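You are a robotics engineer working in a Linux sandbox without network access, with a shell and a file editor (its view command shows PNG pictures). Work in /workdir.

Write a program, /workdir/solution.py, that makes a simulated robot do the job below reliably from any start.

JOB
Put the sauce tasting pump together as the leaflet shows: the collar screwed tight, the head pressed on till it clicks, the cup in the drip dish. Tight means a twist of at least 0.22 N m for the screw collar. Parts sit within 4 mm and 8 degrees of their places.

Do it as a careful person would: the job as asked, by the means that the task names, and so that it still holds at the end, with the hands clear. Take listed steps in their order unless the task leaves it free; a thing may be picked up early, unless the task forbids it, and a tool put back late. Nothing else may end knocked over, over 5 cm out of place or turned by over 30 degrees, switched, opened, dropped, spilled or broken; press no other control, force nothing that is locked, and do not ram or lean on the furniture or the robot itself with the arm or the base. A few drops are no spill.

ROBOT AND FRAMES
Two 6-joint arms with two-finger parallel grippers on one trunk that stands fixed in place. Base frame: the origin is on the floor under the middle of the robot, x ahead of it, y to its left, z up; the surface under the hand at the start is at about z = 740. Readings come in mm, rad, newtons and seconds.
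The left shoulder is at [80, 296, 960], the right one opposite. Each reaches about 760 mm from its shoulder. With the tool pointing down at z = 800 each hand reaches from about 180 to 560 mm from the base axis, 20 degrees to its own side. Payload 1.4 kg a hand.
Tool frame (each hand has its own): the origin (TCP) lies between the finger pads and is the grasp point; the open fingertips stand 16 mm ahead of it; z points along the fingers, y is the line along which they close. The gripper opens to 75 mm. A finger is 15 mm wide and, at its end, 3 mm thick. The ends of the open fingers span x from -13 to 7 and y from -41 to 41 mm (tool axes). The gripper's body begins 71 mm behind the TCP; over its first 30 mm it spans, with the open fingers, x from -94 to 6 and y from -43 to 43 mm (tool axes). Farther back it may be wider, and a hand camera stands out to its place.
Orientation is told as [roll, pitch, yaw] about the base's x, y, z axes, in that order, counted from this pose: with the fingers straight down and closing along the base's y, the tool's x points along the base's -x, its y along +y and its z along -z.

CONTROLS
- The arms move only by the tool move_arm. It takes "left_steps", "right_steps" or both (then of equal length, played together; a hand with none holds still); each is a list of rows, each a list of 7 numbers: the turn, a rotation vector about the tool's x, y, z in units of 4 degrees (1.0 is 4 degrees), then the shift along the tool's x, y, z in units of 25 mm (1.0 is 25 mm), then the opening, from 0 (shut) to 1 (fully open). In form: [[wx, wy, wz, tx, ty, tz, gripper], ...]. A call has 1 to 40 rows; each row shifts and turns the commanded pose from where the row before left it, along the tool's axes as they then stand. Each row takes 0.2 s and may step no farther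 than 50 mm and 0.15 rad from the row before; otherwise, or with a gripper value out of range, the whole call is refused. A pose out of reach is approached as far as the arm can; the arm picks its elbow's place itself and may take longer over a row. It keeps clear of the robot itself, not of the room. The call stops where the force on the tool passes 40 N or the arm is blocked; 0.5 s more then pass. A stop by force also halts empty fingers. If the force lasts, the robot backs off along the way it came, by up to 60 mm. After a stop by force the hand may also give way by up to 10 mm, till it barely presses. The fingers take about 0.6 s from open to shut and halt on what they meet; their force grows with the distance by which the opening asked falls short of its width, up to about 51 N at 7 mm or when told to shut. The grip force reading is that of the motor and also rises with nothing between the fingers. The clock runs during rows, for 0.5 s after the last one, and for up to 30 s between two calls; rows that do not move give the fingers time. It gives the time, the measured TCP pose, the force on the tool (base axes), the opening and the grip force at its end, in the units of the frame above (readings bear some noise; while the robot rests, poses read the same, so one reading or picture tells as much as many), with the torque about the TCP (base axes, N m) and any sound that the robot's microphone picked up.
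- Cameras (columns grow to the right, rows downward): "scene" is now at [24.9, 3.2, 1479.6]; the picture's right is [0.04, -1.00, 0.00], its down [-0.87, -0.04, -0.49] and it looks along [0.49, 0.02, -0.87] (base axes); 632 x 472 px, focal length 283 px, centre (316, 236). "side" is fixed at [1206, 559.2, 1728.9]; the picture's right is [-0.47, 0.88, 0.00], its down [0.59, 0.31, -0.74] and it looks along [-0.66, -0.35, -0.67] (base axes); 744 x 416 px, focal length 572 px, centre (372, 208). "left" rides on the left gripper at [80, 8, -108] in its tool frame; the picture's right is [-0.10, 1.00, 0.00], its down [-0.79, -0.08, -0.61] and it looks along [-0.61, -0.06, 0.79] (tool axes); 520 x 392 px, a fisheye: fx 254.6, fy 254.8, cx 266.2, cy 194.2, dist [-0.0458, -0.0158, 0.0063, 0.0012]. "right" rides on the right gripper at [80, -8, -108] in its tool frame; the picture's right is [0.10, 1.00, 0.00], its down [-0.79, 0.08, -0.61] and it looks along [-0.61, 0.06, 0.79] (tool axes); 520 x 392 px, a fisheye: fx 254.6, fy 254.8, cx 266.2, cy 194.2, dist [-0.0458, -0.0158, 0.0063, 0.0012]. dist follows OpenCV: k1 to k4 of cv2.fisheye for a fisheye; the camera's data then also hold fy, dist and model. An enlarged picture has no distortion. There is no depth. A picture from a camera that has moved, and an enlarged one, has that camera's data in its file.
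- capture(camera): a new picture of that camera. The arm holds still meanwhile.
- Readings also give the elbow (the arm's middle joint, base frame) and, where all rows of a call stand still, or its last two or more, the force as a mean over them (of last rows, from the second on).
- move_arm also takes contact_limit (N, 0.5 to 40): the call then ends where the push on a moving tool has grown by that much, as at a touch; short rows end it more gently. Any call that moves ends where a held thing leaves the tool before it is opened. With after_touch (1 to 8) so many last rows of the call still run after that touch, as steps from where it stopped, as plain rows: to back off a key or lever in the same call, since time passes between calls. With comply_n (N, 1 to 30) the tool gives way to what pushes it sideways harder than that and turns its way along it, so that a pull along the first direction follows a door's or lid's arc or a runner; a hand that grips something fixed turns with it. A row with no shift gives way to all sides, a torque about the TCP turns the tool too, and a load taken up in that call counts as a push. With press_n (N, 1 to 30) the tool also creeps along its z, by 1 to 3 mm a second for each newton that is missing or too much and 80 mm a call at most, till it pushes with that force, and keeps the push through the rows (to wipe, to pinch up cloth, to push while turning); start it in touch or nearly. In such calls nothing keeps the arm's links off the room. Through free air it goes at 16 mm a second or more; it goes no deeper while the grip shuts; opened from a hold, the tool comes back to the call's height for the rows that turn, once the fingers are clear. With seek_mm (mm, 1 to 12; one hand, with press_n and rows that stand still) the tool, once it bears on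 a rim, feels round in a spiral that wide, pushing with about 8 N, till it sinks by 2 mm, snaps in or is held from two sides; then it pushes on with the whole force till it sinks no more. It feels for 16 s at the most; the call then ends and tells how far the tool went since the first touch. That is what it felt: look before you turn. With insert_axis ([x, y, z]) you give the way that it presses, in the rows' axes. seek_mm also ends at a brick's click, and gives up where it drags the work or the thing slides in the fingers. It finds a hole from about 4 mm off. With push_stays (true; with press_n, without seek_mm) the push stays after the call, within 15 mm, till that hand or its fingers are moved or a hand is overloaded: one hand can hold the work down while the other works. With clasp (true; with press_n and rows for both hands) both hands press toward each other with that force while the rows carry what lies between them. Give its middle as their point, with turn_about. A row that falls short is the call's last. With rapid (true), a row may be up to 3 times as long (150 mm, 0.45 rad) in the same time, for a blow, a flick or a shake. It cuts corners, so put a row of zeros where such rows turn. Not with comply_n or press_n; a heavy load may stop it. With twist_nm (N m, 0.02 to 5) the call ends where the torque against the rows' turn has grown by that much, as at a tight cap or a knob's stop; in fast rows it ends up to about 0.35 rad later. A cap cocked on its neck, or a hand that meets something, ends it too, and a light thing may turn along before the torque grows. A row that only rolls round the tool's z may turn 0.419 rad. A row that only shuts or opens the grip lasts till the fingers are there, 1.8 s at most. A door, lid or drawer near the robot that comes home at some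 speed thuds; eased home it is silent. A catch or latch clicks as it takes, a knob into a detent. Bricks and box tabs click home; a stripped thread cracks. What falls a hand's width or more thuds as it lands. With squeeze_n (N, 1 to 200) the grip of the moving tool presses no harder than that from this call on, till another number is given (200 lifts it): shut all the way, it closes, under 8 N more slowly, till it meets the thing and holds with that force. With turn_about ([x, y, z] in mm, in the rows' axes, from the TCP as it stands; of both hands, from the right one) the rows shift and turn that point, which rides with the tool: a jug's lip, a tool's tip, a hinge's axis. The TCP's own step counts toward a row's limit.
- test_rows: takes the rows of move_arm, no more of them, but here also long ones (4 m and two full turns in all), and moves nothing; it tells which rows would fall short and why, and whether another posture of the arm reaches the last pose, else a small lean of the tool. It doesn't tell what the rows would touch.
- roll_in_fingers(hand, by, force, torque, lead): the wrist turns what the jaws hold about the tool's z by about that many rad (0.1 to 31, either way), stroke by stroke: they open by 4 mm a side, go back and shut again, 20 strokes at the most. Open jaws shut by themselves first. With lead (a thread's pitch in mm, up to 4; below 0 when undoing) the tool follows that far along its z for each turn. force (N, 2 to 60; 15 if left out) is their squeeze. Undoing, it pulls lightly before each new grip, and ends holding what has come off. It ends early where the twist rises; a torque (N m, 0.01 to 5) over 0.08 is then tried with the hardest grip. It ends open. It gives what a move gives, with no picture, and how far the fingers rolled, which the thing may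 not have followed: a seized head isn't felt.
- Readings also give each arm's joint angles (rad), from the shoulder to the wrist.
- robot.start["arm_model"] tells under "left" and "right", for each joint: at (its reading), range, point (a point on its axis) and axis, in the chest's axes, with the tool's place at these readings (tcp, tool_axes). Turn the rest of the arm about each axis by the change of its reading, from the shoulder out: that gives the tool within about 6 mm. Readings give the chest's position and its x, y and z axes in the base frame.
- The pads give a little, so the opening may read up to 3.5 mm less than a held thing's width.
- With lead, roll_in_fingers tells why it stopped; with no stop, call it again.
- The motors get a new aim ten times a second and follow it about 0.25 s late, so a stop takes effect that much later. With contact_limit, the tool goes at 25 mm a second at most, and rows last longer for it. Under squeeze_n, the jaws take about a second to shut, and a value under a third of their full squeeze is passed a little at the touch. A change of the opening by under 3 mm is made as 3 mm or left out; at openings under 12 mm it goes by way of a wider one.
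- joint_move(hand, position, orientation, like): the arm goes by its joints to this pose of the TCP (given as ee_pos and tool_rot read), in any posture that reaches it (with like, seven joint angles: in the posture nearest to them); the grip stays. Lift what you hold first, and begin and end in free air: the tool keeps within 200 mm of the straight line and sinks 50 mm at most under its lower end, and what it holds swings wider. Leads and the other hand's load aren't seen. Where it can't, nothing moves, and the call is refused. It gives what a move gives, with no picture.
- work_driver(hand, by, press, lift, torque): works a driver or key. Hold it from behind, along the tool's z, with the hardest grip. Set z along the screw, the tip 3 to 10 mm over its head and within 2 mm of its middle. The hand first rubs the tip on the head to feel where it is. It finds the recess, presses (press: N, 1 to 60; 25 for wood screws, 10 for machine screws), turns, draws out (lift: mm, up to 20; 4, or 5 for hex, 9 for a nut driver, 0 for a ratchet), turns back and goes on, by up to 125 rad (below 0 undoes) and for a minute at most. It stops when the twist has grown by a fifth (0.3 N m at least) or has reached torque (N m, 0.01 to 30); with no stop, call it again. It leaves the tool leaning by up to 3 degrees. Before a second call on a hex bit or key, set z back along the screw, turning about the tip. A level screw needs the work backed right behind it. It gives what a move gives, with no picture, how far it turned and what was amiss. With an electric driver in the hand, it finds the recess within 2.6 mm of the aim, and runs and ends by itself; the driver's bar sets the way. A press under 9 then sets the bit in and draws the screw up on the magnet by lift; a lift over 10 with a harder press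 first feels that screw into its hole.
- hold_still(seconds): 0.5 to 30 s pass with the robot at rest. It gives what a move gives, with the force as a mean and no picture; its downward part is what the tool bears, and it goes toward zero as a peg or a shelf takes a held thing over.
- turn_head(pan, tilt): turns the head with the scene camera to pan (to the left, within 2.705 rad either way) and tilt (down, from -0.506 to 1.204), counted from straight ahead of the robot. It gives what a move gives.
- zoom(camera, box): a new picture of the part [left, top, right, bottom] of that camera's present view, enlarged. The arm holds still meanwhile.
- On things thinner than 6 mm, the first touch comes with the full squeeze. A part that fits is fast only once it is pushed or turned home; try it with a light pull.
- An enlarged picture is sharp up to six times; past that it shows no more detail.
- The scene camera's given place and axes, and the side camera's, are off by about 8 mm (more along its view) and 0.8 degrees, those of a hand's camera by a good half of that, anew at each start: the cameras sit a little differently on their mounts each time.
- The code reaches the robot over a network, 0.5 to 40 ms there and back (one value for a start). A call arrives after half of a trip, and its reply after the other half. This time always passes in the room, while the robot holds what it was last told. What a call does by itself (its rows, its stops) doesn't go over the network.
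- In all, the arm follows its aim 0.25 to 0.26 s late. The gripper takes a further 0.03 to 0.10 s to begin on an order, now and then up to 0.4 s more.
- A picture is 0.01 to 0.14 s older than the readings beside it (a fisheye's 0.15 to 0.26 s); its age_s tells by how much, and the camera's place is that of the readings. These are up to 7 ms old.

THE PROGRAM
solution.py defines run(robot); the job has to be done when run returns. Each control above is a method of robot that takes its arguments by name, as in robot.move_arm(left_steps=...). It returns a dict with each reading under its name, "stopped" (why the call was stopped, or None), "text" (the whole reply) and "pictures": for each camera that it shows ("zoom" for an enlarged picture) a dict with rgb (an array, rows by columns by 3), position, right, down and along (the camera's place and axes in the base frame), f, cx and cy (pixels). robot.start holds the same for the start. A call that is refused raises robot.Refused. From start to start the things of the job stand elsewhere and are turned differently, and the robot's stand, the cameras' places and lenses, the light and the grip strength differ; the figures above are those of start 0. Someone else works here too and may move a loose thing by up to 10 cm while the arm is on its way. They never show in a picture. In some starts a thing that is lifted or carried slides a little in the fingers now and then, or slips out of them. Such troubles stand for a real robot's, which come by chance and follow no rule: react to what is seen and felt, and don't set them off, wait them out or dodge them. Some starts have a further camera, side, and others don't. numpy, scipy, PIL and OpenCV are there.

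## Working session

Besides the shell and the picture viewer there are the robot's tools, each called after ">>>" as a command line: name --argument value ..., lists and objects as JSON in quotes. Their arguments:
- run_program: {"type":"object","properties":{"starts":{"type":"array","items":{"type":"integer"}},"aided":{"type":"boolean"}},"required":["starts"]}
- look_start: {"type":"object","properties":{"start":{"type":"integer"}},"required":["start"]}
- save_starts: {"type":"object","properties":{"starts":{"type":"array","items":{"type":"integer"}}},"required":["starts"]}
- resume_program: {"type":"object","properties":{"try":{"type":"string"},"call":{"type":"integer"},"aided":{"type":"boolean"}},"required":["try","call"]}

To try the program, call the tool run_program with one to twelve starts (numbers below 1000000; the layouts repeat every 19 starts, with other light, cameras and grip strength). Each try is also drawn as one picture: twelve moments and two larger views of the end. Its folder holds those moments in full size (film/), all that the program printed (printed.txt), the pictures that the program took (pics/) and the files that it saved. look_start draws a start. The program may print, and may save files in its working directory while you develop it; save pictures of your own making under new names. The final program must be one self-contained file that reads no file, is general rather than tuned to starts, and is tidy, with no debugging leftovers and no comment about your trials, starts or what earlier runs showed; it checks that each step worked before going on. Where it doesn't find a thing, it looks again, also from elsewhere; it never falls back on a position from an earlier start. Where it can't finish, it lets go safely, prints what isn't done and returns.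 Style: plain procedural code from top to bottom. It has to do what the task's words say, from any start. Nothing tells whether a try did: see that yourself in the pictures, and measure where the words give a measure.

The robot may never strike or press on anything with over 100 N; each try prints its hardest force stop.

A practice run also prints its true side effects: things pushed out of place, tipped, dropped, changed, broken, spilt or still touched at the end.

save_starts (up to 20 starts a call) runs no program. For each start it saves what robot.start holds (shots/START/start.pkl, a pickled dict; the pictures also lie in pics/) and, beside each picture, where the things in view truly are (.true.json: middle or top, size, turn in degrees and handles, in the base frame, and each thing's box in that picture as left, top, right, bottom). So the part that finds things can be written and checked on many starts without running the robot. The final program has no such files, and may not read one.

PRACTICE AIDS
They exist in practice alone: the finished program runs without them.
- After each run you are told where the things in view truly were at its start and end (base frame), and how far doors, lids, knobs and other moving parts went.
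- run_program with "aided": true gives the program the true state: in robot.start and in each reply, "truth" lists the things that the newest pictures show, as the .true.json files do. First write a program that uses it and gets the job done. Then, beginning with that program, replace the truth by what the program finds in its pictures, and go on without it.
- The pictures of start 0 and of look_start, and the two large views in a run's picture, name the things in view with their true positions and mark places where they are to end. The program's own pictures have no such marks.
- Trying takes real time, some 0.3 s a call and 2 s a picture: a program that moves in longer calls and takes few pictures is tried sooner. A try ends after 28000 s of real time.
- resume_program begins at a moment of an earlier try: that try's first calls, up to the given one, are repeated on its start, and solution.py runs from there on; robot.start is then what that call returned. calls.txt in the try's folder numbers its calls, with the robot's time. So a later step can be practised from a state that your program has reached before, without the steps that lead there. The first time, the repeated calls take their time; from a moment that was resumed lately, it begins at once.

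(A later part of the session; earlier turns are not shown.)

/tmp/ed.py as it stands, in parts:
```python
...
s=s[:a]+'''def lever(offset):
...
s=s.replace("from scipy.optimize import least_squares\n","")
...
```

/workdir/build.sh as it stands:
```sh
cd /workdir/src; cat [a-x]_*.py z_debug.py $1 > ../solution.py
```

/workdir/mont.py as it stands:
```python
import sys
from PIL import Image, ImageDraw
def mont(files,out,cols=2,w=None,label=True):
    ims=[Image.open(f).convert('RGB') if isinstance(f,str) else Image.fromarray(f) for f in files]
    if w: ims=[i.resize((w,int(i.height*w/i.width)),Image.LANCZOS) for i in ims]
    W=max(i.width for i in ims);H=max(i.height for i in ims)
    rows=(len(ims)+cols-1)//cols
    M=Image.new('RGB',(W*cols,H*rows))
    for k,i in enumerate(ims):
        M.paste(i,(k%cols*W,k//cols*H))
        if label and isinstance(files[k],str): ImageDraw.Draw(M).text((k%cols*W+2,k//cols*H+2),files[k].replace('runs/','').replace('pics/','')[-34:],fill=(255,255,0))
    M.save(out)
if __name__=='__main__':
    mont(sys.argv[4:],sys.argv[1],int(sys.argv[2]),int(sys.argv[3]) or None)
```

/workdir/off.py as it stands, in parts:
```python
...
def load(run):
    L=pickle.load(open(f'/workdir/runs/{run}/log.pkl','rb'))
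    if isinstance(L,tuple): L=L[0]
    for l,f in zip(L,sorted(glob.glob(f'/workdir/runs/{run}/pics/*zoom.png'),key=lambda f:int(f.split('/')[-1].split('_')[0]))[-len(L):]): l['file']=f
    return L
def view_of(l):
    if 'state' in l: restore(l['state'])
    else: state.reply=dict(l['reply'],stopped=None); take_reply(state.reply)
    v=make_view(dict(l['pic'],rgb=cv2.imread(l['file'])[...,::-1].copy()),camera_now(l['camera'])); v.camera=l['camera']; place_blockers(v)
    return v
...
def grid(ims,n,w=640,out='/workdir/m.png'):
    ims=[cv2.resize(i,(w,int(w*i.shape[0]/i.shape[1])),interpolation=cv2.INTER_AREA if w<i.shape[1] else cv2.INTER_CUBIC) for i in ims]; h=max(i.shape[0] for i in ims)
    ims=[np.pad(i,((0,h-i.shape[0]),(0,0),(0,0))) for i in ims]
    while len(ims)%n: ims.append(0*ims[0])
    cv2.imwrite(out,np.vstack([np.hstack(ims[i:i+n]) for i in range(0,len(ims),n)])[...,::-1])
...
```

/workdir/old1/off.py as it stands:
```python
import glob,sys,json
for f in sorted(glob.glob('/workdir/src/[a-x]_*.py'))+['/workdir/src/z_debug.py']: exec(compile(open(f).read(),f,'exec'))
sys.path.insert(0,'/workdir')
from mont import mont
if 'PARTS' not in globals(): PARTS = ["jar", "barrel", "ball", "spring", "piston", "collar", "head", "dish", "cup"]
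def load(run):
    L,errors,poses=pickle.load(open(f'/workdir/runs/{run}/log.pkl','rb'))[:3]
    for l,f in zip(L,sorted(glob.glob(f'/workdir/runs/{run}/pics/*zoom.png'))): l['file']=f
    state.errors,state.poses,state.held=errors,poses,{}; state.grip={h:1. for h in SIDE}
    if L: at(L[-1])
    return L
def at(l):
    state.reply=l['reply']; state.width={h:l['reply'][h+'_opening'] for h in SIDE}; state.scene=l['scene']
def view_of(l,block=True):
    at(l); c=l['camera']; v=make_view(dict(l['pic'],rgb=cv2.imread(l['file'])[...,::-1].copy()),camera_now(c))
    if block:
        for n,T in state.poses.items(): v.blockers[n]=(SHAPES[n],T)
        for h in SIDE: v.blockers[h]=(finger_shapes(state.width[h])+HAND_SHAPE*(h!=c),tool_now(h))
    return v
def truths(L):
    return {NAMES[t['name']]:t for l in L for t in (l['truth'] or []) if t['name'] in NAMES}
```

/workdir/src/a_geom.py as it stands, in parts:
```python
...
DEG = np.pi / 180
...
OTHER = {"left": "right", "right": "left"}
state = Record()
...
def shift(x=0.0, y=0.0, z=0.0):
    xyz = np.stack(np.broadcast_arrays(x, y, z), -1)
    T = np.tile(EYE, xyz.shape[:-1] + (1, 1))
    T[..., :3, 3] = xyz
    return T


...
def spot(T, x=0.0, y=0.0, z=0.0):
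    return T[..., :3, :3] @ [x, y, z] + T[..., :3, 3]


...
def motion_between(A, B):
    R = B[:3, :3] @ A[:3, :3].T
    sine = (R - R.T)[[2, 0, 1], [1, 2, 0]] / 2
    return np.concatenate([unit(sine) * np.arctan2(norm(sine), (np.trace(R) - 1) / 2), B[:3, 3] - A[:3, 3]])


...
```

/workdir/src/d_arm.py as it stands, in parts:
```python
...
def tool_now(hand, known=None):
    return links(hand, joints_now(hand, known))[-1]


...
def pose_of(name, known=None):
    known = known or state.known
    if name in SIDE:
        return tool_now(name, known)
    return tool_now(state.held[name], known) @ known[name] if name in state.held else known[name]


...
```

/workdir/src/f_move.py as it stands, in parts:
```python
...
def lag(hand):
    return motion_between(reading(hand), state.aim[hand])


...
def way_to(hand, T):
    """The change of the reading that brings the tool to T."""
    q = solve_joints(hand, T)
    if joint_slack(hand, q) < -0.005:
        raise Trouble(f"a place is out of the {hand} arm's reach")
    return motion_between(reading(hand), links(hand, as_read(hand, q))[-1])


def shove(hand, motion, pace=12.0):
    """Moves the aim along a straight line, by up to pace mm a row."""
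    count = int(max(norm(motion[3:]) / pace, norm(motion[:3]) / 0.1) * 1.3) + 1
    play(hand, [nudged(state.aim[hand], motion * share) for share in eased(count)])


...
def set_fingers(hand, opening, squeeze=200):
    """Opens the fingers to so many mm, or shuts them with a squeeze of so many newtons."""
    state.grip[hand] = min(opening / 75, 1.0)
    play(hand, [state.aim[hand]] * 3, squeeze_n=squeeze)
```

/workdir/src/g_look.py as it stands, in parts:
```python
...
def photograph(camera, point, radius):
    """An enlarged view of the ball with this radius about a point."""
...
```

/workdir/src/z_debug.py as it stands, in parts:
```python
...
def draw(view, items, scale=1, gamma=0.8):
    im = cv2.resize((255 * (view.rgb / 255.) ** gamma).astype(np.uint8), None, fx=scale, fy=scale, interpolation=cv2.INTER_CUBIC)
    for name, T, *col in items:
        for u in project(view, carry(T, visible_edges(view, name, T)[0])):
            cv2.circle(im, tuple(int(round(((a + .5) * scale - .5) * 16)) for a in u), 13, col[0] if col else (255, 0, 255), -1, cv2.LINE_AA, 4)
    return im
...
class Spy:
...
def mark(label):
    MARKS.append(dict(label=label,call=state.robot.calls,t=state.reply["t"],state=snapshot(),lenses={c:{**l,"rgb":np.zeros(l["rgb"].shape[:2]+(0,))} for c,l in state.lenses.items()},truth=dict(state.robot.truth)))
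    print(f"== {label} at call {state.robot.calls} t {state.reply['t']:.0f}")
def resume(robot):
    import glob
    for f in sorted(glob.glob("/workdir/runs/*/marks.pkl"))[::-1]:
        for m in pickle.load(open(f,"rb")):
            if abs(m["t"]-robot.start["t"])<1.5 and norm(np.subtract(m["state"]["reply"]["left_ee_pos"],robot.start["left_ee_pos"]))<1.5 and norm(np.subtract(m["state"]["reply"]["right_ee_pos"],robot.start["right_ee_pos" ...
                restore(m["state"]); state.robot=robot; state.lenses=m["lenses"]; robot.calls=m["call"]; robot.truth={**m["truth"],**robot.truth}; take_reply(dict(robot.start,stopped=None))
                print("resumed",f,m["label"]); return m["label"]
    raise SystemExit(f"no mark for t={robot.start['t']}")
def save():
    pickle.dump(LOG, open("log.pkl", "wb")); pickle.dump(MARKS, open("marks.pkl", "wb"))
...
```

View /workdir/m.png

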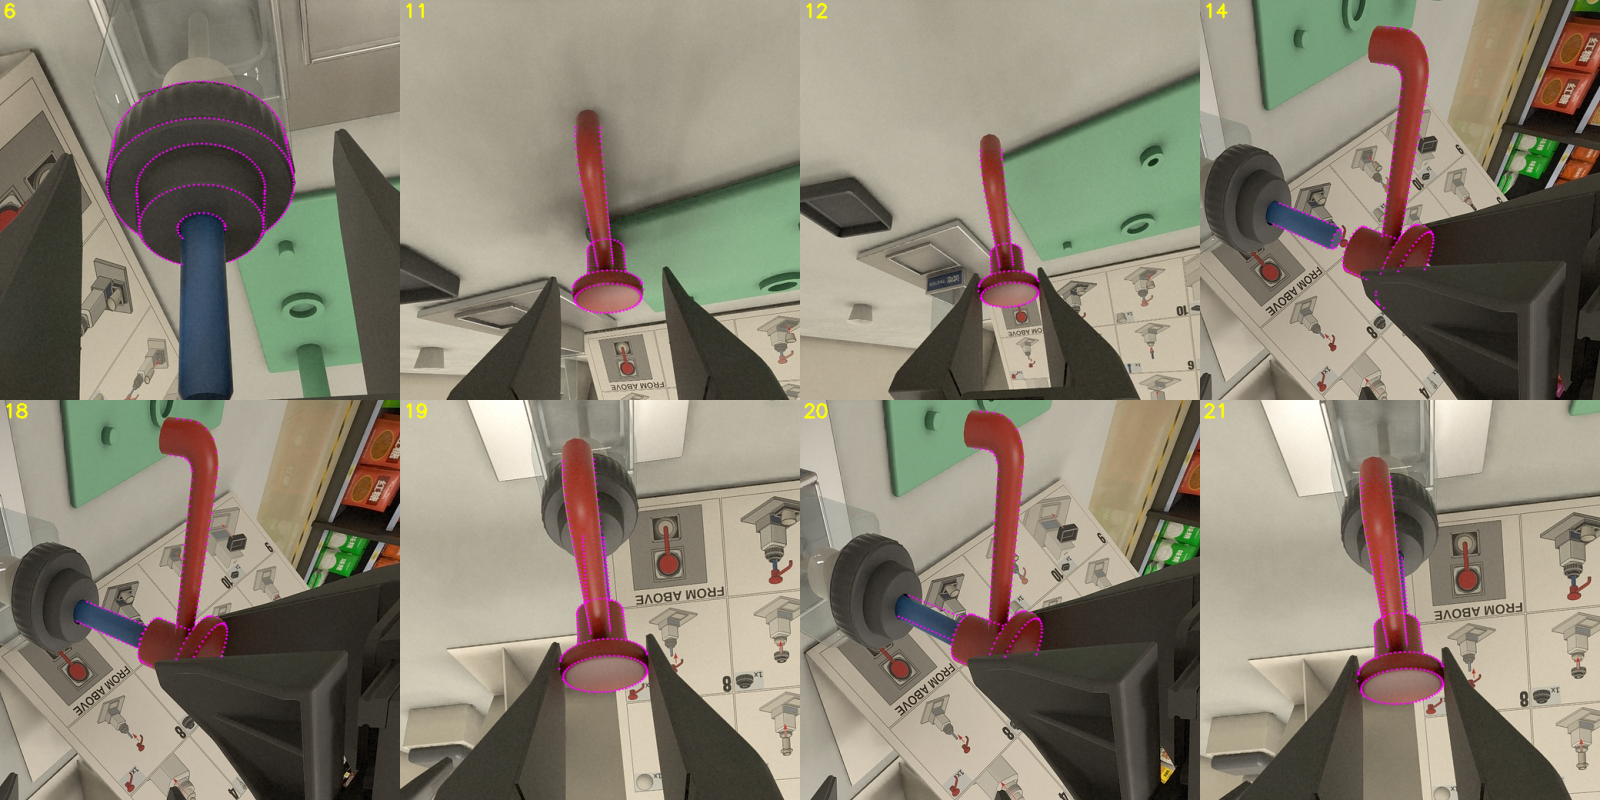

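```bash
cd /workdir; cat > src/y_dev2.py <<'E'
def run(robot):
    robot=Spy(robot)
    try:
        label=resume(robot); n="head"; hand=state.held[n]
        set_fingers(hand,0,200)
        T0=tool_now(hand)
        for k in range(30):
            m=way_to(hand,shift(z=spot(tool_now(hand))[2]-T0[2,3])@T0)*0.9; l=lag(hand); m+=l/-l[5]*5 if -l[5]>14 else [0,0,0,0,0,-5]
            shove(hand,m); r=state.reply
            snd=[x for x in r["text"].split("\n") if "sound" in x or "click" in x or "microphone" in x or "heard" in x]
            print(k,(motion_between(T0,tool_now(hand))/([DEG]*3+[1]*3)).round(1),lag(hand)[3:].round(0),r[hand+"_contact_force"],snd)
            if k%4==3 or snd: photograph(OTHER[hand],spot(pose_of("piston"),z=50),50); print("     ",[robot.truth[k]["centre"] for k in("piston","head","jar")],robot.truth["head"]["tilt"])
            if snd: print(r["text"][-300:]); break
        mark("pressed")
    except Exception: traceback.print_exc()
    save()
E
sh build.sh y_dev2.py
```

```text
(no output)
```

>>> resume_program --try "runs/023_start0" --call 1009 --aided true

```text
start 0: the program ran to its end; ended at 1023 s after 24 calls; force stops 0; side effects: pump head is still touched; picture: runs/025_start0/film.png
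truly, at the start (base frame, mm): square pump jar middle [346.0, -279.0, 792.0], turned 164.0 degrees; pump barrel middle [432.0, 206.0, 761.0], turned 148.0 degrees; valve ball middle [296.0, 395.0, 746.0], turned 151.0 degrees; pump spring middle [536.0, 251.0, 758.0], turned 106.0 degrees; pump piston middle [346.0, 345.0, 781.0], turned -146.0 degrees; drip dish middle [320.0, 47.0, 748.0], turned 77.0 degrees; tasting cup middle [528.0, -211.0, 758.0], turned -43.0 degrees; screw collar middle [654.0, -68.0, 754.0], turned -55.0 degrees; pump head middle [322.0, 196.0, 762.0], turned -109.0 degrees; drying board middle [420.0, 295.0, 767.0], turned -90.0 degrees; pump stand middle [458.0, 50.0, 760.0], turned -90.0 degrees; pump leaflet middle [668.0, 262.0, 873.0], turned -91.0 degrees
truly, at the end (base frame, mm): square pump jar middle [491.0, 50.0, 802.0], turned 90.0 degrees; pump barrel middle [491.0, 50.0, 813.0], turned 46.0 degrees; pump piston middle [492.0, 50.0, 883.0], turned 119.0 degrees; drip dish middle [320.0, 47.0, 748.0], turned 77.0 degrees; tasting cup middle [528.0, -211.0, 758.0], turned -43.0 degrees; screw collar middle [491.0, 50.0, 858.0], turned -25.0 degrees; pump head middle [465.0, 50.0, 919.0], turned -91.0 degrees; pump stand middle [458.0, 50.0, 760.0], turned -90.0 degrees; pump leaflet middle [668.0, 262.0, 873.0], turned -91.0 degrees; drying board middle [420.0, 295.0, 767.0], turned -90.0 degrees; wiring chart middle [881.0, 10.0, 873.0], turned 90.0 degrees
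resumed /workdir/runs/023_start0/marks.pkl press
0 [-0.1 -0.4  0.   1.6 -0.5 -1. ] [  0.   1. -11.] [1.5, -1.0, 4.8] []
1 [-0.5 -0.8  0.1  1.5  0.3 -1.2] [ -1.   1. -16.] [2.4, -1.8, 6.3] []
2 [-0.1 -0.3  0.1  0.9 -0.6 -1.6] [ -2.   1. -20.] [-2.8, 2.8, 2.3] []
3 [ 0.1 -0.  -0.1  1.1  0.1 -2.3] [ -4.   2. -25.] [-1.3, -0.1, 6.3] []
      [[492.0, 50.0, 884.0], [465.0, 50.0, 928.0], [491.0, 50.0, 802.0]] 2
4 [ 0.4  0.5 -0.   0.4 -0.5 -4.6] [ -5.   3. -27.] [-4.1, 2.4, 5.6] []
5 [ 0.1 -0.  -0.1 -0.1 -0.7 -4.6] [ -6.   4. -32.] [3.2, -3.3, 9.6] []
6 [-0.   0.2  0.1  0.5 -0.2 -5.8] [ -7.   5. -36.] [-5.4, 3.3, 6.2] []
7 [-0.   0.1 -0.1  0.7 -0.  -6.3] [ -9.   5. -40.] [-7.7, 3.8, 7.4] []
      [[492.0, 50.0, 883.0], [465.0, 50.0, 925.0], [491.0, 50.0, 802.0]] 2
8 [ 0.1  0.2 -0.2  0.2 -2.  -6.7] [-10.   8. -45.] [1.4, -1.2, 12.0] []
9 [-0.3 -0.2 -0.1  0.6 -0.4 -7.3] [-12.  10. -49.] [1.8, -2.2, 13.4] []
10 [-0.1 -0.2 -0.1  0.8 -0.3 -8. ] [-13.  11. -54.] [-5.4, 3.0, 12.6] []
11 [ 0.1  0.2 -0.1  0.7 -0.4 -8.9] [-15.  12. -58.] [-8.0, 2.1, 12.6] []
      [[492.0, 50.0, 883.0], [465.0, 50.0, 924.0], [491.0, 50.0, 802.0]] 1
12 [-0.  -0.2 -0.1  0.4 -0.2 -9.3] [-17.  13. -62.] [-5.0, 2.3, 14.8] []
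13 [-0.1 -0.1  0.1  0.6 -0.6 -9.6] [-19.  15. -67.] [-2.9, 0.4, 18.2] []
14 [  0.2   0.6   0.1   0.4  -0.5 -14.4] [-21.  17. -67.] [-5.2, 3.1, 15.8] ['heard: snap']
      [[492.0, 50.0, 883.0], [465.0, 50.0, 919.0], [491.0, 50.0, 802.0]] 1
 [0.297, 0.447, 0.0, 1.628, 0.356, 1.004, 0.881]
right_elbow: [187.9, -260.9, 1198.0]
left joints allow a turn about the tool's z of: [0.524, -1.571]
chest position: [-0.3, -0.0, 960.0]
chest axes: [[1.0, 0.0, 0.0003], [0.0, 1.0, 0.0], [-0.0003, 0.0, 1.0]]
head pan, tilt: [-0.002, 1.051]
heard: snap
== pressed at call 1033 t 1023
```

```bash
cd /workdir; cat > /tmp/l1.py <<'E'
exec(open('/workdir/off.py').read())
ims=[]
L=load('014_start0')
for k in (0,2):
    v=view_of(L[k]); ims.append(draw(v,[],1,.8))
L=load('017_start0'); v=view_of(L[26]); ims.append(draw(v,[],1,.7))
for r in ('011_start20','011_start24','011_start28'):
    L=load(r); print([ (l['camera'][0],l.get('tag')) for l in L][:14])
    l=[l for l in L if l.get('tag')=='wide'][0]; ims.append(cv2.imread(l['file'])[...,::-1])
grid(ims,3,640)
E
python3 /tmp/l1.py; ls shots | head -30; python3 -c "
import json
t=json.load(open('/workdir/truth19.json'))
for k in t:
    l=t[k].get('pump leaflet'); s=t[k].get('pump stand'); b=t[k].get('drying board')
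    print(k,l and (l['centre'],l['size'],l['yaw'],l['tilt']),s and s['centre'],b and (b['centre'],b['yaw']))
"
```

```text
[('s', 'wide'), ('s', 'stand'), ('s', 'leaflet'), ('s', 'tile'), ('s', 'tile'), ('s', 'tile'), ('s', 'tile'), ('s', 'tile'), ('s', 'tile'), ('s', 'tile'), ('s', 'tile'), ('l', 'cal'), ('l', 'cal'), ('l', 'cal')]
[('s', 'wide'), ('s', 'stand'), ('s', 'leaflet'), ('s', 'tile'), ('s', 'tile'), ('s', 'tile'), ('s', 'tile'), ('s', 'tile'), ('s', 'tile'), ('s', 'tile'), ('s', 'tile'), ('l', 'cal'), ('l', 'cal'), ('l', 'cal')]
[('s', 'wide'), ('s', 'stand'), ('s', 'leaflet'), ('s', 'tile'), ('s', 'tile'), ('s', 'tile'), ('s', 'tile'), ('s', 'tile'), ('s', 'tile'), ('s', 'tile'), ('s', 'tile'), ('l', 'cal'), ('l', 'cal'), ('l', 'cal')]
0
1
10
11
12
13
14
15
16
17
18
2
3
4
5
6
7
8
9
0 ([668.0, 262.0, 873.0], [420.0, 193.0, 265.0], -91.0, 0) [458.0, 50.0, 760.0] ([420.0, 295.0, 767.0], -90.0)
1 None None ([311.0, 136.0, 767.0], -87.0)
2 ([564.0, 290.0, 873.0], [420.0, 193.0, 265.0], -90.0, 0) [358.0, 50.0, 760.0] ([250.0, 277.0, 767.0], -98.0)
3 ([564.0, 340.0, 873.0], [420.0, 193.0, 265.0], -90.0, 0) [358.0, 100.0, 760.0] ([320.0, 345.0, 767.0], -90.0)
4 ([662.0, 113.0, 873.0], [420.0, 193.0, 265.0], -91.0, 0) [458.0, -100.0, 760.0] ([385.0, 123.0, 767.0], -91.0)
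5 ([567.0, 144.0, 873.0], [420.0, 193.0, 265.0], -92.0, 0) [358.0, -100.0, 760.0] ([356.0, 143.0, 767.0], -91.0)
6 ([613.0, 171.0, 873.0], [420.0, 193.0, 265.0], -91.0, 0) [408.0, -50.0, 760.0] ([370.0, 195.0, 767.0], -90.0)
7 ([614.0, 290.0, 873.0], [420.0, 193.0, 265.0], -90.0, 0) [408.0, 50.0, 760.0] ([389.0, 269.0, 767.0], -82.0)
8 ([609.0, 180.0, 873.0], [420.0, 193.0, 265.0], -91.0, 0) [408.0, -50.0, 760.0] ([384.0, 243.0, 767.0], -104.0)
9 ([660.0, 367.0, 873.0], [420.0, 193.0, 265.0], -90.0, 0) [458.0, 100.0, 760.0] ([407.0, 325.0, 767.0], -81.0)
10 ([558.0, 163.0, 873.0], [420.0, 193.0, 265.0], -89.0, 0) [358.0, -50.0, 760.0] ([320.0, 195.0, 767.0], -90.0)
11 ([664.0, 240.0, 873.0], [420.0, 193.0, 265.0], -90.0, 0) [458.0, 0.0, 760.0] ([415.0, 224.0, 767.0], -91.0)
12 ([609.0, 111.0, 873.0], [420.0, 193.0, 265.0], -88.0, 0) [408.0, -100.0, 760.0] ([370.0, 145.0, 767.0], -90.0)
13 ([566.0, 226.0, 873.0], [420.0, 193.0, 265.0], -89.0, 0) [358.0, 0.0, 760.0] ([331.0, 221.0, 767.0], -84.0)
14 ([654.0, 210.0, 873.0], [420.0, 193.0, 265.0], -92.0, 0) [458.0, -50.0, 760.0] ([425.0, 244.0, 767.0], -92.0)
15 ([601.0, 277.0, 873.0], [420.0, 193.0, 265.0], -89.0, 0) [408.0, 0.0, 760.0] ([330.0, 259.0, 767.0], -88.0)
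16 None None ([496.0, 288.0, 767.0], -83.0)
17 ([614.0, 290.0, 873.0], [420.0, 193.0, 265.0], -90.0, 0) [408.0, 50.0, 760.0] ([381.0, 310.0, 767.0], -88.0)
18 ([599.0, 189.0, 873.0], [420.0, 193.0, 265.0], -90.0, 0) [408.0, 50.0, 760.0] ([384.0, 342.0, 767.0], -87.0)
```

View /workdir/m.png

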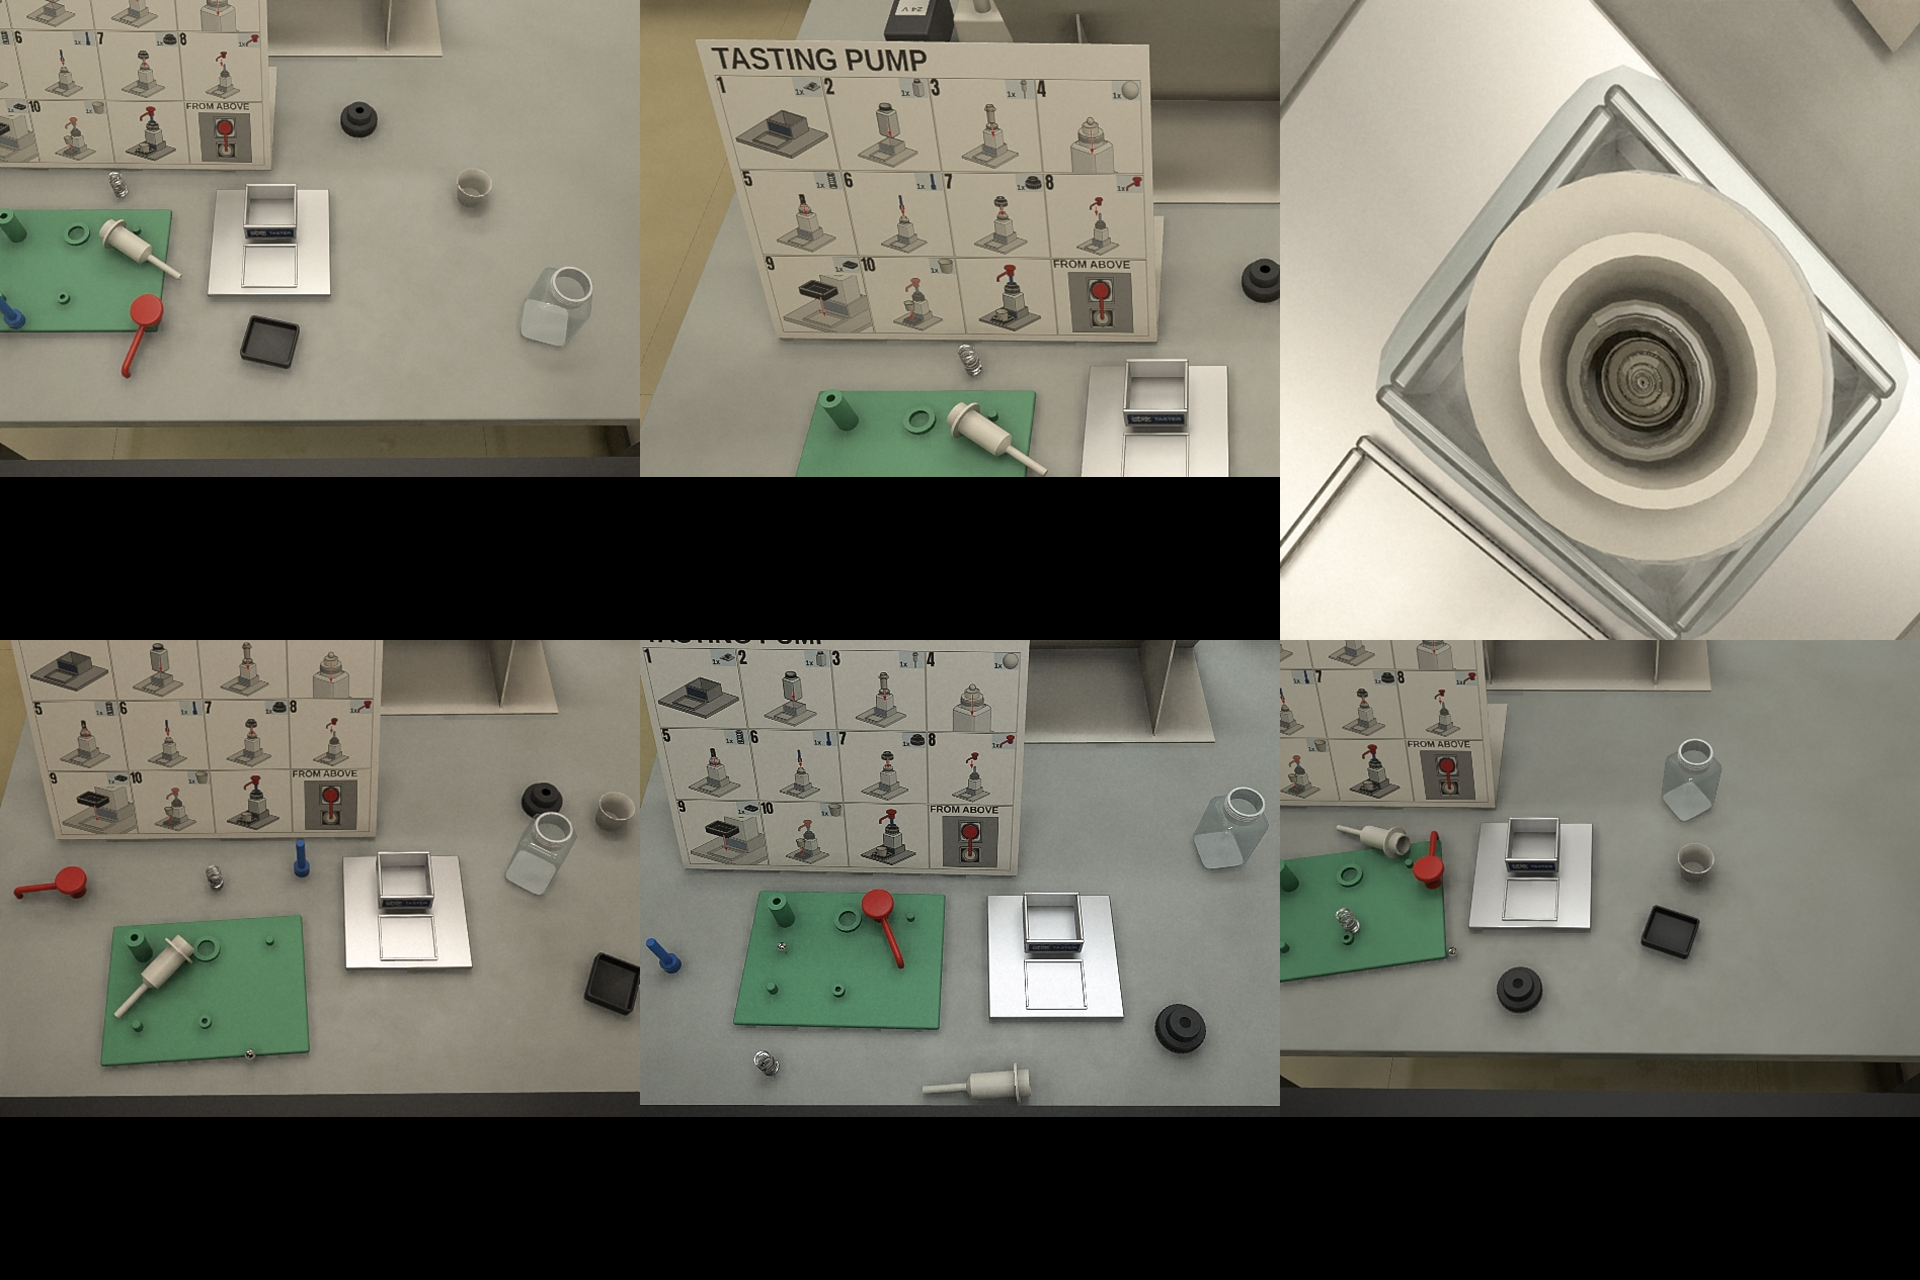

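```bash
cd /workdir; ls; wc -l src/*.py; cat build.sh; cat src/a_geom.py src/b_shapes.py
```

```text
build.sh
cal.pkl
cal2.pkl
cal3.pkl
cal4.pkl
cal5.pkl
dev
m.png
m2.png
m3.png
mont.py
off.py
old1
parts4.pkl
parts5.pkl
parts6.pkl
pics
runs
shots
shp.py
solution.py
src
start0
t.py
truth19.json
  232 src/a_geom.py
   43 src/b_shapes.py
  152 src/c_vision.py
  174 src/d_arm.py
   85 src/e_clear.py
  161 src/f_move.py
  102 src/g_look.py
   98 src/h_plan.py
  139 src/i_hand.py
   81 src/j_screw.py
   25 src/y_dev.py
   16 src/y_dev2.py
   13 src/y_grip.py
   94 src/z_debug.py
 1415 total
cd /workdir/src; cat [a-x]_*.py z_debug.py $1 > ../solution.py
"""Puts the sauce tasting pump together in the leaflet's order.

Things are found by laying the outlines of their known shapes on the edges in the pictures.
Poses are 4 x 4 matrices in the base frame, in mm. A part's own z axis points up when it is fitted.
"""
from contextlib import suppress
from types import SimpleNamespace as Record

import cv2
import numpy as np
from scipy.sparse.csgraph import shortest_path
from scipy.spatial.distance import cdist
from scipy.spatial.transform import Rotation

TABLE = 740.0
DEG = np.pi / 180
EYE = np.eye(4)
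UP = np.array([0.0, 0.0, 1.0])
SIDE = {"left": 1, "right": -1}
OTHER = {"left": "right", "right": "left"}
state = Record()
rng = np.random.default_rng(0)
inv = np.linalg.inv
norm = np.linalg.norm


class Trouble(Exception):
    """A step did not work out."""


class NoWay(Trouble):
    """An arm has no clear way to where it should go."""


# ---------------------------------------------------------------- poses

def shift(x=0.0, y=0.0, z=0.0):
    xyz = np.stack(np.broadcast_arrays(x, y, z), -1)
    T = np.tile(EYE, xyz.shape[:-1] + (1, 1))
    T[..., :3, 3] = xyz
    return T


def spin(axis, angle):
    i, j = ("xyz".index(axis) + 1) % 3, ("xyz".index(axis) + 2) % 3
    T = np.tile(EYE, np.shape(angle) + (1, 1))
    T[..., i, i] = T[..., j, j] = np.cos(angle)
    T[..., j, i] = np.sin(angle)
    T[..., i, j] = -np.sin(angle)
    return T


def unit(v):
    return v / (norm(v, axis=-1, keepdims=True) + 1e-12)


def axes(position, x, z):
    """The pose at a position whose z axis is z and whose x axis is the nearest to x."""
    z = unit(np.asarray(z, float))
    y = unit(np.cross(z, x))
    T = np.tile(EYE, y.shape[:-1] + (1, 1))
    T[..., :3, :] = np.stack(np.broadcast_arrays(np.cross(y, z), y, z, position), -1)
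    return T


def carry(T, points):
    return np.asarray(points, float) @ np.swapaxes(T[..., :3, :3], -1, -2) + T[..., None, :3, 3]


def spot(T, x=0.0, y=0.0, z=0.0):
    return T[..., :3, :3] @ [x, y, z] + T[..., :3, 3]


def nudged(T, motion):
    """T turned about its own origin and shifted by motion = (rotation vector, shift), in base axes."""
    out = T.copy()
    out[:3, :3] = cv2.Rodrigues(np.array(motion[:3], float))[0] @ T[:3, :3]
    out[:3, 3] += motion[3:]
    return out


def motion_between(A, B):
    R = B[:3, :3] @ A[:3, :3].T
    sine = (R - R.T)[[2, 0, 1], [1, 2, 0]] / 2
    return np.concatenate([unit(sine) * np.arctan2(norm(sine), (np.trace(R) - 1) / 2), B[:3, 3] - A[:3, 3]])


def lever(offset):
    """Turns a motion about one point into the same motion about the point at this offset from it."""
    return np.block([[np.eye(3), np.zeros((3, 3))], [np.cross(np.eye(3), offset).T, np.eye(3)]])


def spread(lean, turn, across, height, pivot=(0, 0, 0)):
    """A pose's covariance from degrees of lean and turn about a pivot off its origin, and mm sideways and up."""
    root = lever(-np.array(pivot, float)) * [lean * DEG, lean * DEG, turn * DEG, across, across, height]
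    return root @ root.T


# ---------------------------------------------------------------- shapes

def sections(rows):
    """Rows of (z, radius) or (z, half length, half width, corner radius[, middle x, middle y])."""
    return np.array([(r[0], r[1], r[1], r[1], 0, 0) if len(r) == 2 else (*r, 0, 0)[:6] for r in rows], float)


def solid(outer, inner=(), at=EYE, soft=(), clear=False):
    """A body lofted through its sections, less a hollow. Sections listed as soft show no edge."""
    return Record(kind="solid", outer=sections(outer), inner=sections(inner), at=at, soft=soft, clear=clear)


def wire(points, radius):
    return Record(kind="wire", line=np.array(points, float), radius=radius)


def block(x, y, z):
    """A box from the given ranges of x, y and z."""
    half, middle = (np.ptp(x) / 2, np.ptp(y) / 2), (np.mean(x), np.mean(y))
    return solid([(height, *half, 0.2, *middle) for height in z])


def peg(x, y, radius, height, bore=0.0):
    hollow = [(9, bore), (height, bore)] if bore else ()
    return solid([(8, radius), (height, radius)], hollow, shift(x, y))


def hulls(shape):
    """Upright rounded boxes that enclose a shape: (pose, half sizes, corner radius)."""
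    out = []
    for piece in shape:
        if piece.kind == "ball":
            out.append((EYE, np.full(3, piece.radius), piece.radius))
        elif piece.kind == "wire":
            for a, b in zip(piece.line, piece.line[1:]):
                half = np.array([piece.radius, piece.radius, norm(b - a) / 2 + piece.radius / 2])
                out.append((axes((a + b) / 2, [0.1, 1, 0], b - a), half, piece.radius))
        else:
            for a, b in zip(piece.outer, piece.outer[1:]):
                wide = a if a[1] > b[1] else b
                if b[0] - a[0] > 0.1:
                    middle = shift(wide[4], wide[5], (a[0] + b[0]) / 2)
                    out.append((piece.at @ middle, np.array([*wide[1:3], (b[0] - a[0]) / 2]), wide[3]))
    return out


def hull_distance(T, half, corner, points):
    local = np.abs((points - T[:3, 3]) @ T[:3, :3])
    dx, dy, dz = local[..., 0] - half[0] + corner, local[..., 1] - half[1] + corner, local[..., 2] - half[2]
    flat = np.hypot(np.maximum(dx, 0), np.maximum(dy, 0)) + np.minimum(np.maximum(dx, dy), 0) - corner
    return np.hypot(np.maximum(flat, 0), np.maximum(dz, 0)) + np.minimum(np.maximum(flat, dz), 0)


def within(loft, points):
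    a, b, r, x, y = (np.interp(points[:, 2], loft[:, 0], loft[:, k]) for k in range(1, 6))
    dx, dy = np.maximum(np.abs(points[:, 0] - x) - a + r, 0), np.maximum(np.abs(points[:, 1] - y) - b + r, 0)
    return (points[:, 2] >= loft[0, 0]) & (points[:, 2] <= loft[-1, 0]) & (dx * dx + dy * dy <= r * r)


def inside(shape, points):
    hit = np.zeros(points.shape[:-1], bool)
    for piece in shape:
        if piece.kind == "solid":
            local, loft = (points - piece.at[:3, 3]) @ piece.at[:3, :3], piece.outer
            wide = (loft[:, 1:3] + np.abs(loft[:, 4:])).max(0)
            near = (local[..., 2] >= loft[0, 0]) & (local[..., 2] <= loft[-1, 0])
            near &= (np.abs(local[..., 0]) <= wide[0]) & (np.abs(local[..., 1]) <= wide[1])
            if near.any():
                near[near] = within(loft, local[near])
                if len(piece.inner):
                    near[near] = ~within(piece.inner, local[near])
                hit |= near
    return hit


ANGLES = np.concatenate([np.linspace(0, np.pi / 2, 25) + k * np.pi / 2 for k in range(4)])
QUADRANTS = np.repeat([[1, 1], [-1, 1], [-1, -1], [1, -1]], 25, axis=0)
RADIAL = np.stack([np.cos(ANGLES), np.sin(ANGLES), 0 * ANGLES], 1)
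RAY_STEPS = np.concatenate([np.arange(0.8, 6, 0.8), np.arange(6, 40, 1.5), np.arange(40, 130, 3.0)])[:, None]


def ring(z, a, b, corner, x, y):
    return np.column_stack([QUADRANTS * [a - corner, b - corner] + [x, y], 0 * ANGLES + z]) + corner * RADIAL


def resample(line, step, least=1):
    arc = np.r_[0, np.cumsum(norm(np.diff(line[:, :3], axis=0), axis=1))]
    count = max(least, int(arc[-1] / step))
    where = (np.arange(count) + 0.5) * arc[-1] / count
    return np.stack([np.interp(where, arc, column) for column in line.T], 1)


def solid_edges(piece, eye, step):
    """Rows of (point, tangent, outward normal) along a solid's rims and along its outline for this eye."""
    eye, out = (eye - piece.at[:3, 3]) @ piece.at[:3, :3], []
    for loft, sign in ((piece.outer, 1), (piece.inner, -1)):
        rings = [ring(*row) for row in loft]
        for k, points in enumerate(rings):
            if sign * (k + 1) not in piece.soft:
                rim = resample(np.column_stack([np.vstack([points, points[:1]]), np.r_[ANGLES, 2 * np.pi]]), step, 8)
                normal = np.stack([np.cos(rim[:, 3]), np.sin(rim[:, 3]), 0 * rim[:, 3]], 1)
                out.append(np.stack([rim[:, :3], np.cross(UP, normal), sign * normal], 1))
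        for low, high in zip(rings, rings[1:]):
            normals = np.cross(np.cross(UP, RADIAL), high - low)
            facing = (normals * (eye - low)).sum(1)
            flips = (facing[:-1] * facing[1:] < 0) & (np.arange(99) % 25 != 24) & (high[0, 2] - low[0, 2] > 0.3)
            for i in np.flatnonzero(flips):
                share = facing[i] / (facing[i] - facing[i + 1])
                ends = np.array([r[i] + share * (r[i + 1] - r[i]) for r in (low, high)])
                line = resample(ends, step)
                out.append(np.stack(np.broadcast_arrays(line, unit(ends[1] - ends[0]), sign * unit(normals[i])), 1))
    out = np.vstack(out) @ piece.at[:3, :3].T
    out[:, 0] += piece.at[:3, 3]
    return out


def contour(shape, eye, step):
    """Points and tangents of the edges that an eye at this place, in the shape's frame, can see."""
    out = []
    for piece in shape:
        if piece.kind == "solid":
            edges = solid_edges(piece, eye, step)
        elif piece.kind == "ball":
            normal = unit(resample(RADIAL, step / piece.radius, 16)) @ axes(0, [1, 0.1, 0], eye)[:3, :3].T
            edges = np.stack([piece.radius * normal, np.cross(unit(eye), normal), normal], 1)
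        else:
            line = resample(np.hstack([piece.line, np.gradient(piece.line, axis=0)]), step)
            tangent = unit(line[:, 3:])
            normal = unit(np.cross(tangent, eye - line[:, :3]))
            edges = np.vstack([np.stack([line[:, :3] + piece.radius * n, tangent, n], 1) for n in (normal, -normal)])
        rays = (edges[:, :1] + 0.15 * edges[:, 2:]) + unit(eye - edges[:, :1]) * RAY_STEPS
        screens = [other for other in shape if other.kind == "solid" and (other is piece or not other.clear)]
        out.append(edges[~inside(screens, rays).any(1)])
    return np.vstack(out)[:, 0], np.vstack(out)[:, 1]
COIL = np.linspace(0, 8, 129)
SHAPES = {
    "jar": [solid([(0, 28, 28, 8), (82.2, 28, 28, 8), (85.5, 21.25)], soft=(1, 3), clear=True),
            solid([(85.5, 21.25), (105, 21.25)], [(85.5, 18.55), (105, 18.55)], soft=(-1,)),
            solid([(0, 26.6, 26.6, 9.8)])],
    "barrel": [solid([(0, 4), (46, 4), (52, 13.1), (97.9, 13.1), (97.91, 20.5), (100.5, 20.5), (100.51, 13.5), (112, 13.5)],
                     [(54, 11.4), (112, 11.4)], soft=(-1,))],
    "ball": [Record(kind="ball", radius=6.0)],
    "spring": [wire(np.stack([8.25 * np.cos(2 * np.pi * COIL), 8.25 * np.sin(2 * np.pi * COIL),
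                              np.interp(COIL, [0, 1, 7, 8], [0.8, 2.5, 33.5, 35.2])], 1), 0.77)],
    "piston": [solid([(0, 10), (14.7, 10), (14.71, 5.45), (65.1, 5.45), (67, 4.5)], soft=(4,))],
    "collar": [solid([(0, 25.7), (15.9, 25.6), (15.91, 17.7), (29, 16)], [(26, 6.15), (29, 6.15)], soft=(-1,))],
    "head": [solid([(0, 10.5), (25.2, 10.5), (25.21, 18.5), (27, 19), (29.5, 19), (32, 17.5)], soft=(2, 4, 5)),
             wire([(12, 0, 18.4), (64, 0, 16.6), (67, 0, 16), (69.7, 0, 14.2), (71.4, 0, 11.6), (72, 0, 8.5), (72, 0, 2)], 4)],
    "dish": [solid([(0, 28.7, 25, 2.5), (16, 30, 26, 4.3)], [(3.2, 26.5, 22.3, 1), (16, 27.9, 23.7, 3.5)])],
    "cup": [solid([(0, 15.6), (34.5, 21.2), (34.51, 22.2), (36, 22.2)], [(1, 14.8), (36, 20.9)], soft=(2, 3))],
    "stand": [solid([(z, 77.7, 75, 0.2, -33.2) for z in (0, 9.5)], soft=(1,)),
              solid([(9.5, 33.1, 33.1, 0.2), (39.8, 32.35, 32.35, 0.2)], [(9.5, 29.75, 29.75, 0.2), (39.8, 30.3, 30.3, 0.2)]),
              solid([(z, 29.65, 33.7, 0.2) for z in (9.5, 14.75)], [(z, 28, 32.05, 0.2) for z in (9.5, 14.75)], shift(-73.4)),
              solid([(0, 9.8, 29.4, 0.2)], at=shift(-32.8, 0, 24.25) @ spin("y", -90 * DEG))],
    "board": [solid([(0, 85, 115, 2.7), (8, 85, 115, 2.7)]), peg(45, 75, 11, 54, 4), peg(45, 0, 14, 14.5, 9.5),
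              peg(45, -75, 5, 22), peg(-45, 75, 5, 22), peg(-45, 0, 7, 16, 3.2)],
    "leaflet": [solid([(0, 1, 210, 0.2), (280, 1, 210, 0.2)], at=spin("y", 20 * DEG))],
}
HULLS = {name: hulls(shape) for name, shape in SHAPES.items()}
HULLS["spring"] = hulls([solid([(0, 9), (36, 9)])])
HULLS["dish"] = hulls([block((-30, 30), (-26, 26), (0, 3.2))]
                      + [block((x - 1, x + 1), (-26, 26), (0, 16)) for x in (-29, 29)]
                      + [block((-30, 30), (y - 1, y + 1), (0, 16)) for y in (-25, 25)])
MIDDLES = {"jar": (0, 0, 52), "barrel": (0, 0, 56), "ball": (0, 0, 0), "spring": (0, 0, 18), "piston": (0, 0, 33),
           "collar": (0, 0, 14), "head": (28, 0, 16), "dish": (0, 0, 8), "cup": (0, 0, 18), "stand": (-30, 0, 15),
           "board": (0, 0, 8), "leaflet": (48, 0, 132)}
FINGER = np.array([(-58, -93, 25), (-43, -58, 20), (-30, -40.5, 15.3), (-11.5, -26, 7.6), (0, -19, 5.6), (8, -12.25, 4.2),
                   (13, -7.7, 3.3), (15.7, -5, 2.8)])
FINGER_BACK = 5.6


def finger_shapes(opening):
    """Both fingers in the tool frame; FINGER lists height, slanted edge and thickness."""
    return [solid([(z, (FINGER_BACK - x) / 2, thick / 2, 0.1, (FINGER_BACK + x) / 2, side * (opening + thick) / 2)
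                   for z, x, thick in FINGER], soft=range(len(FINGER))) for side in (1, -1)]
```

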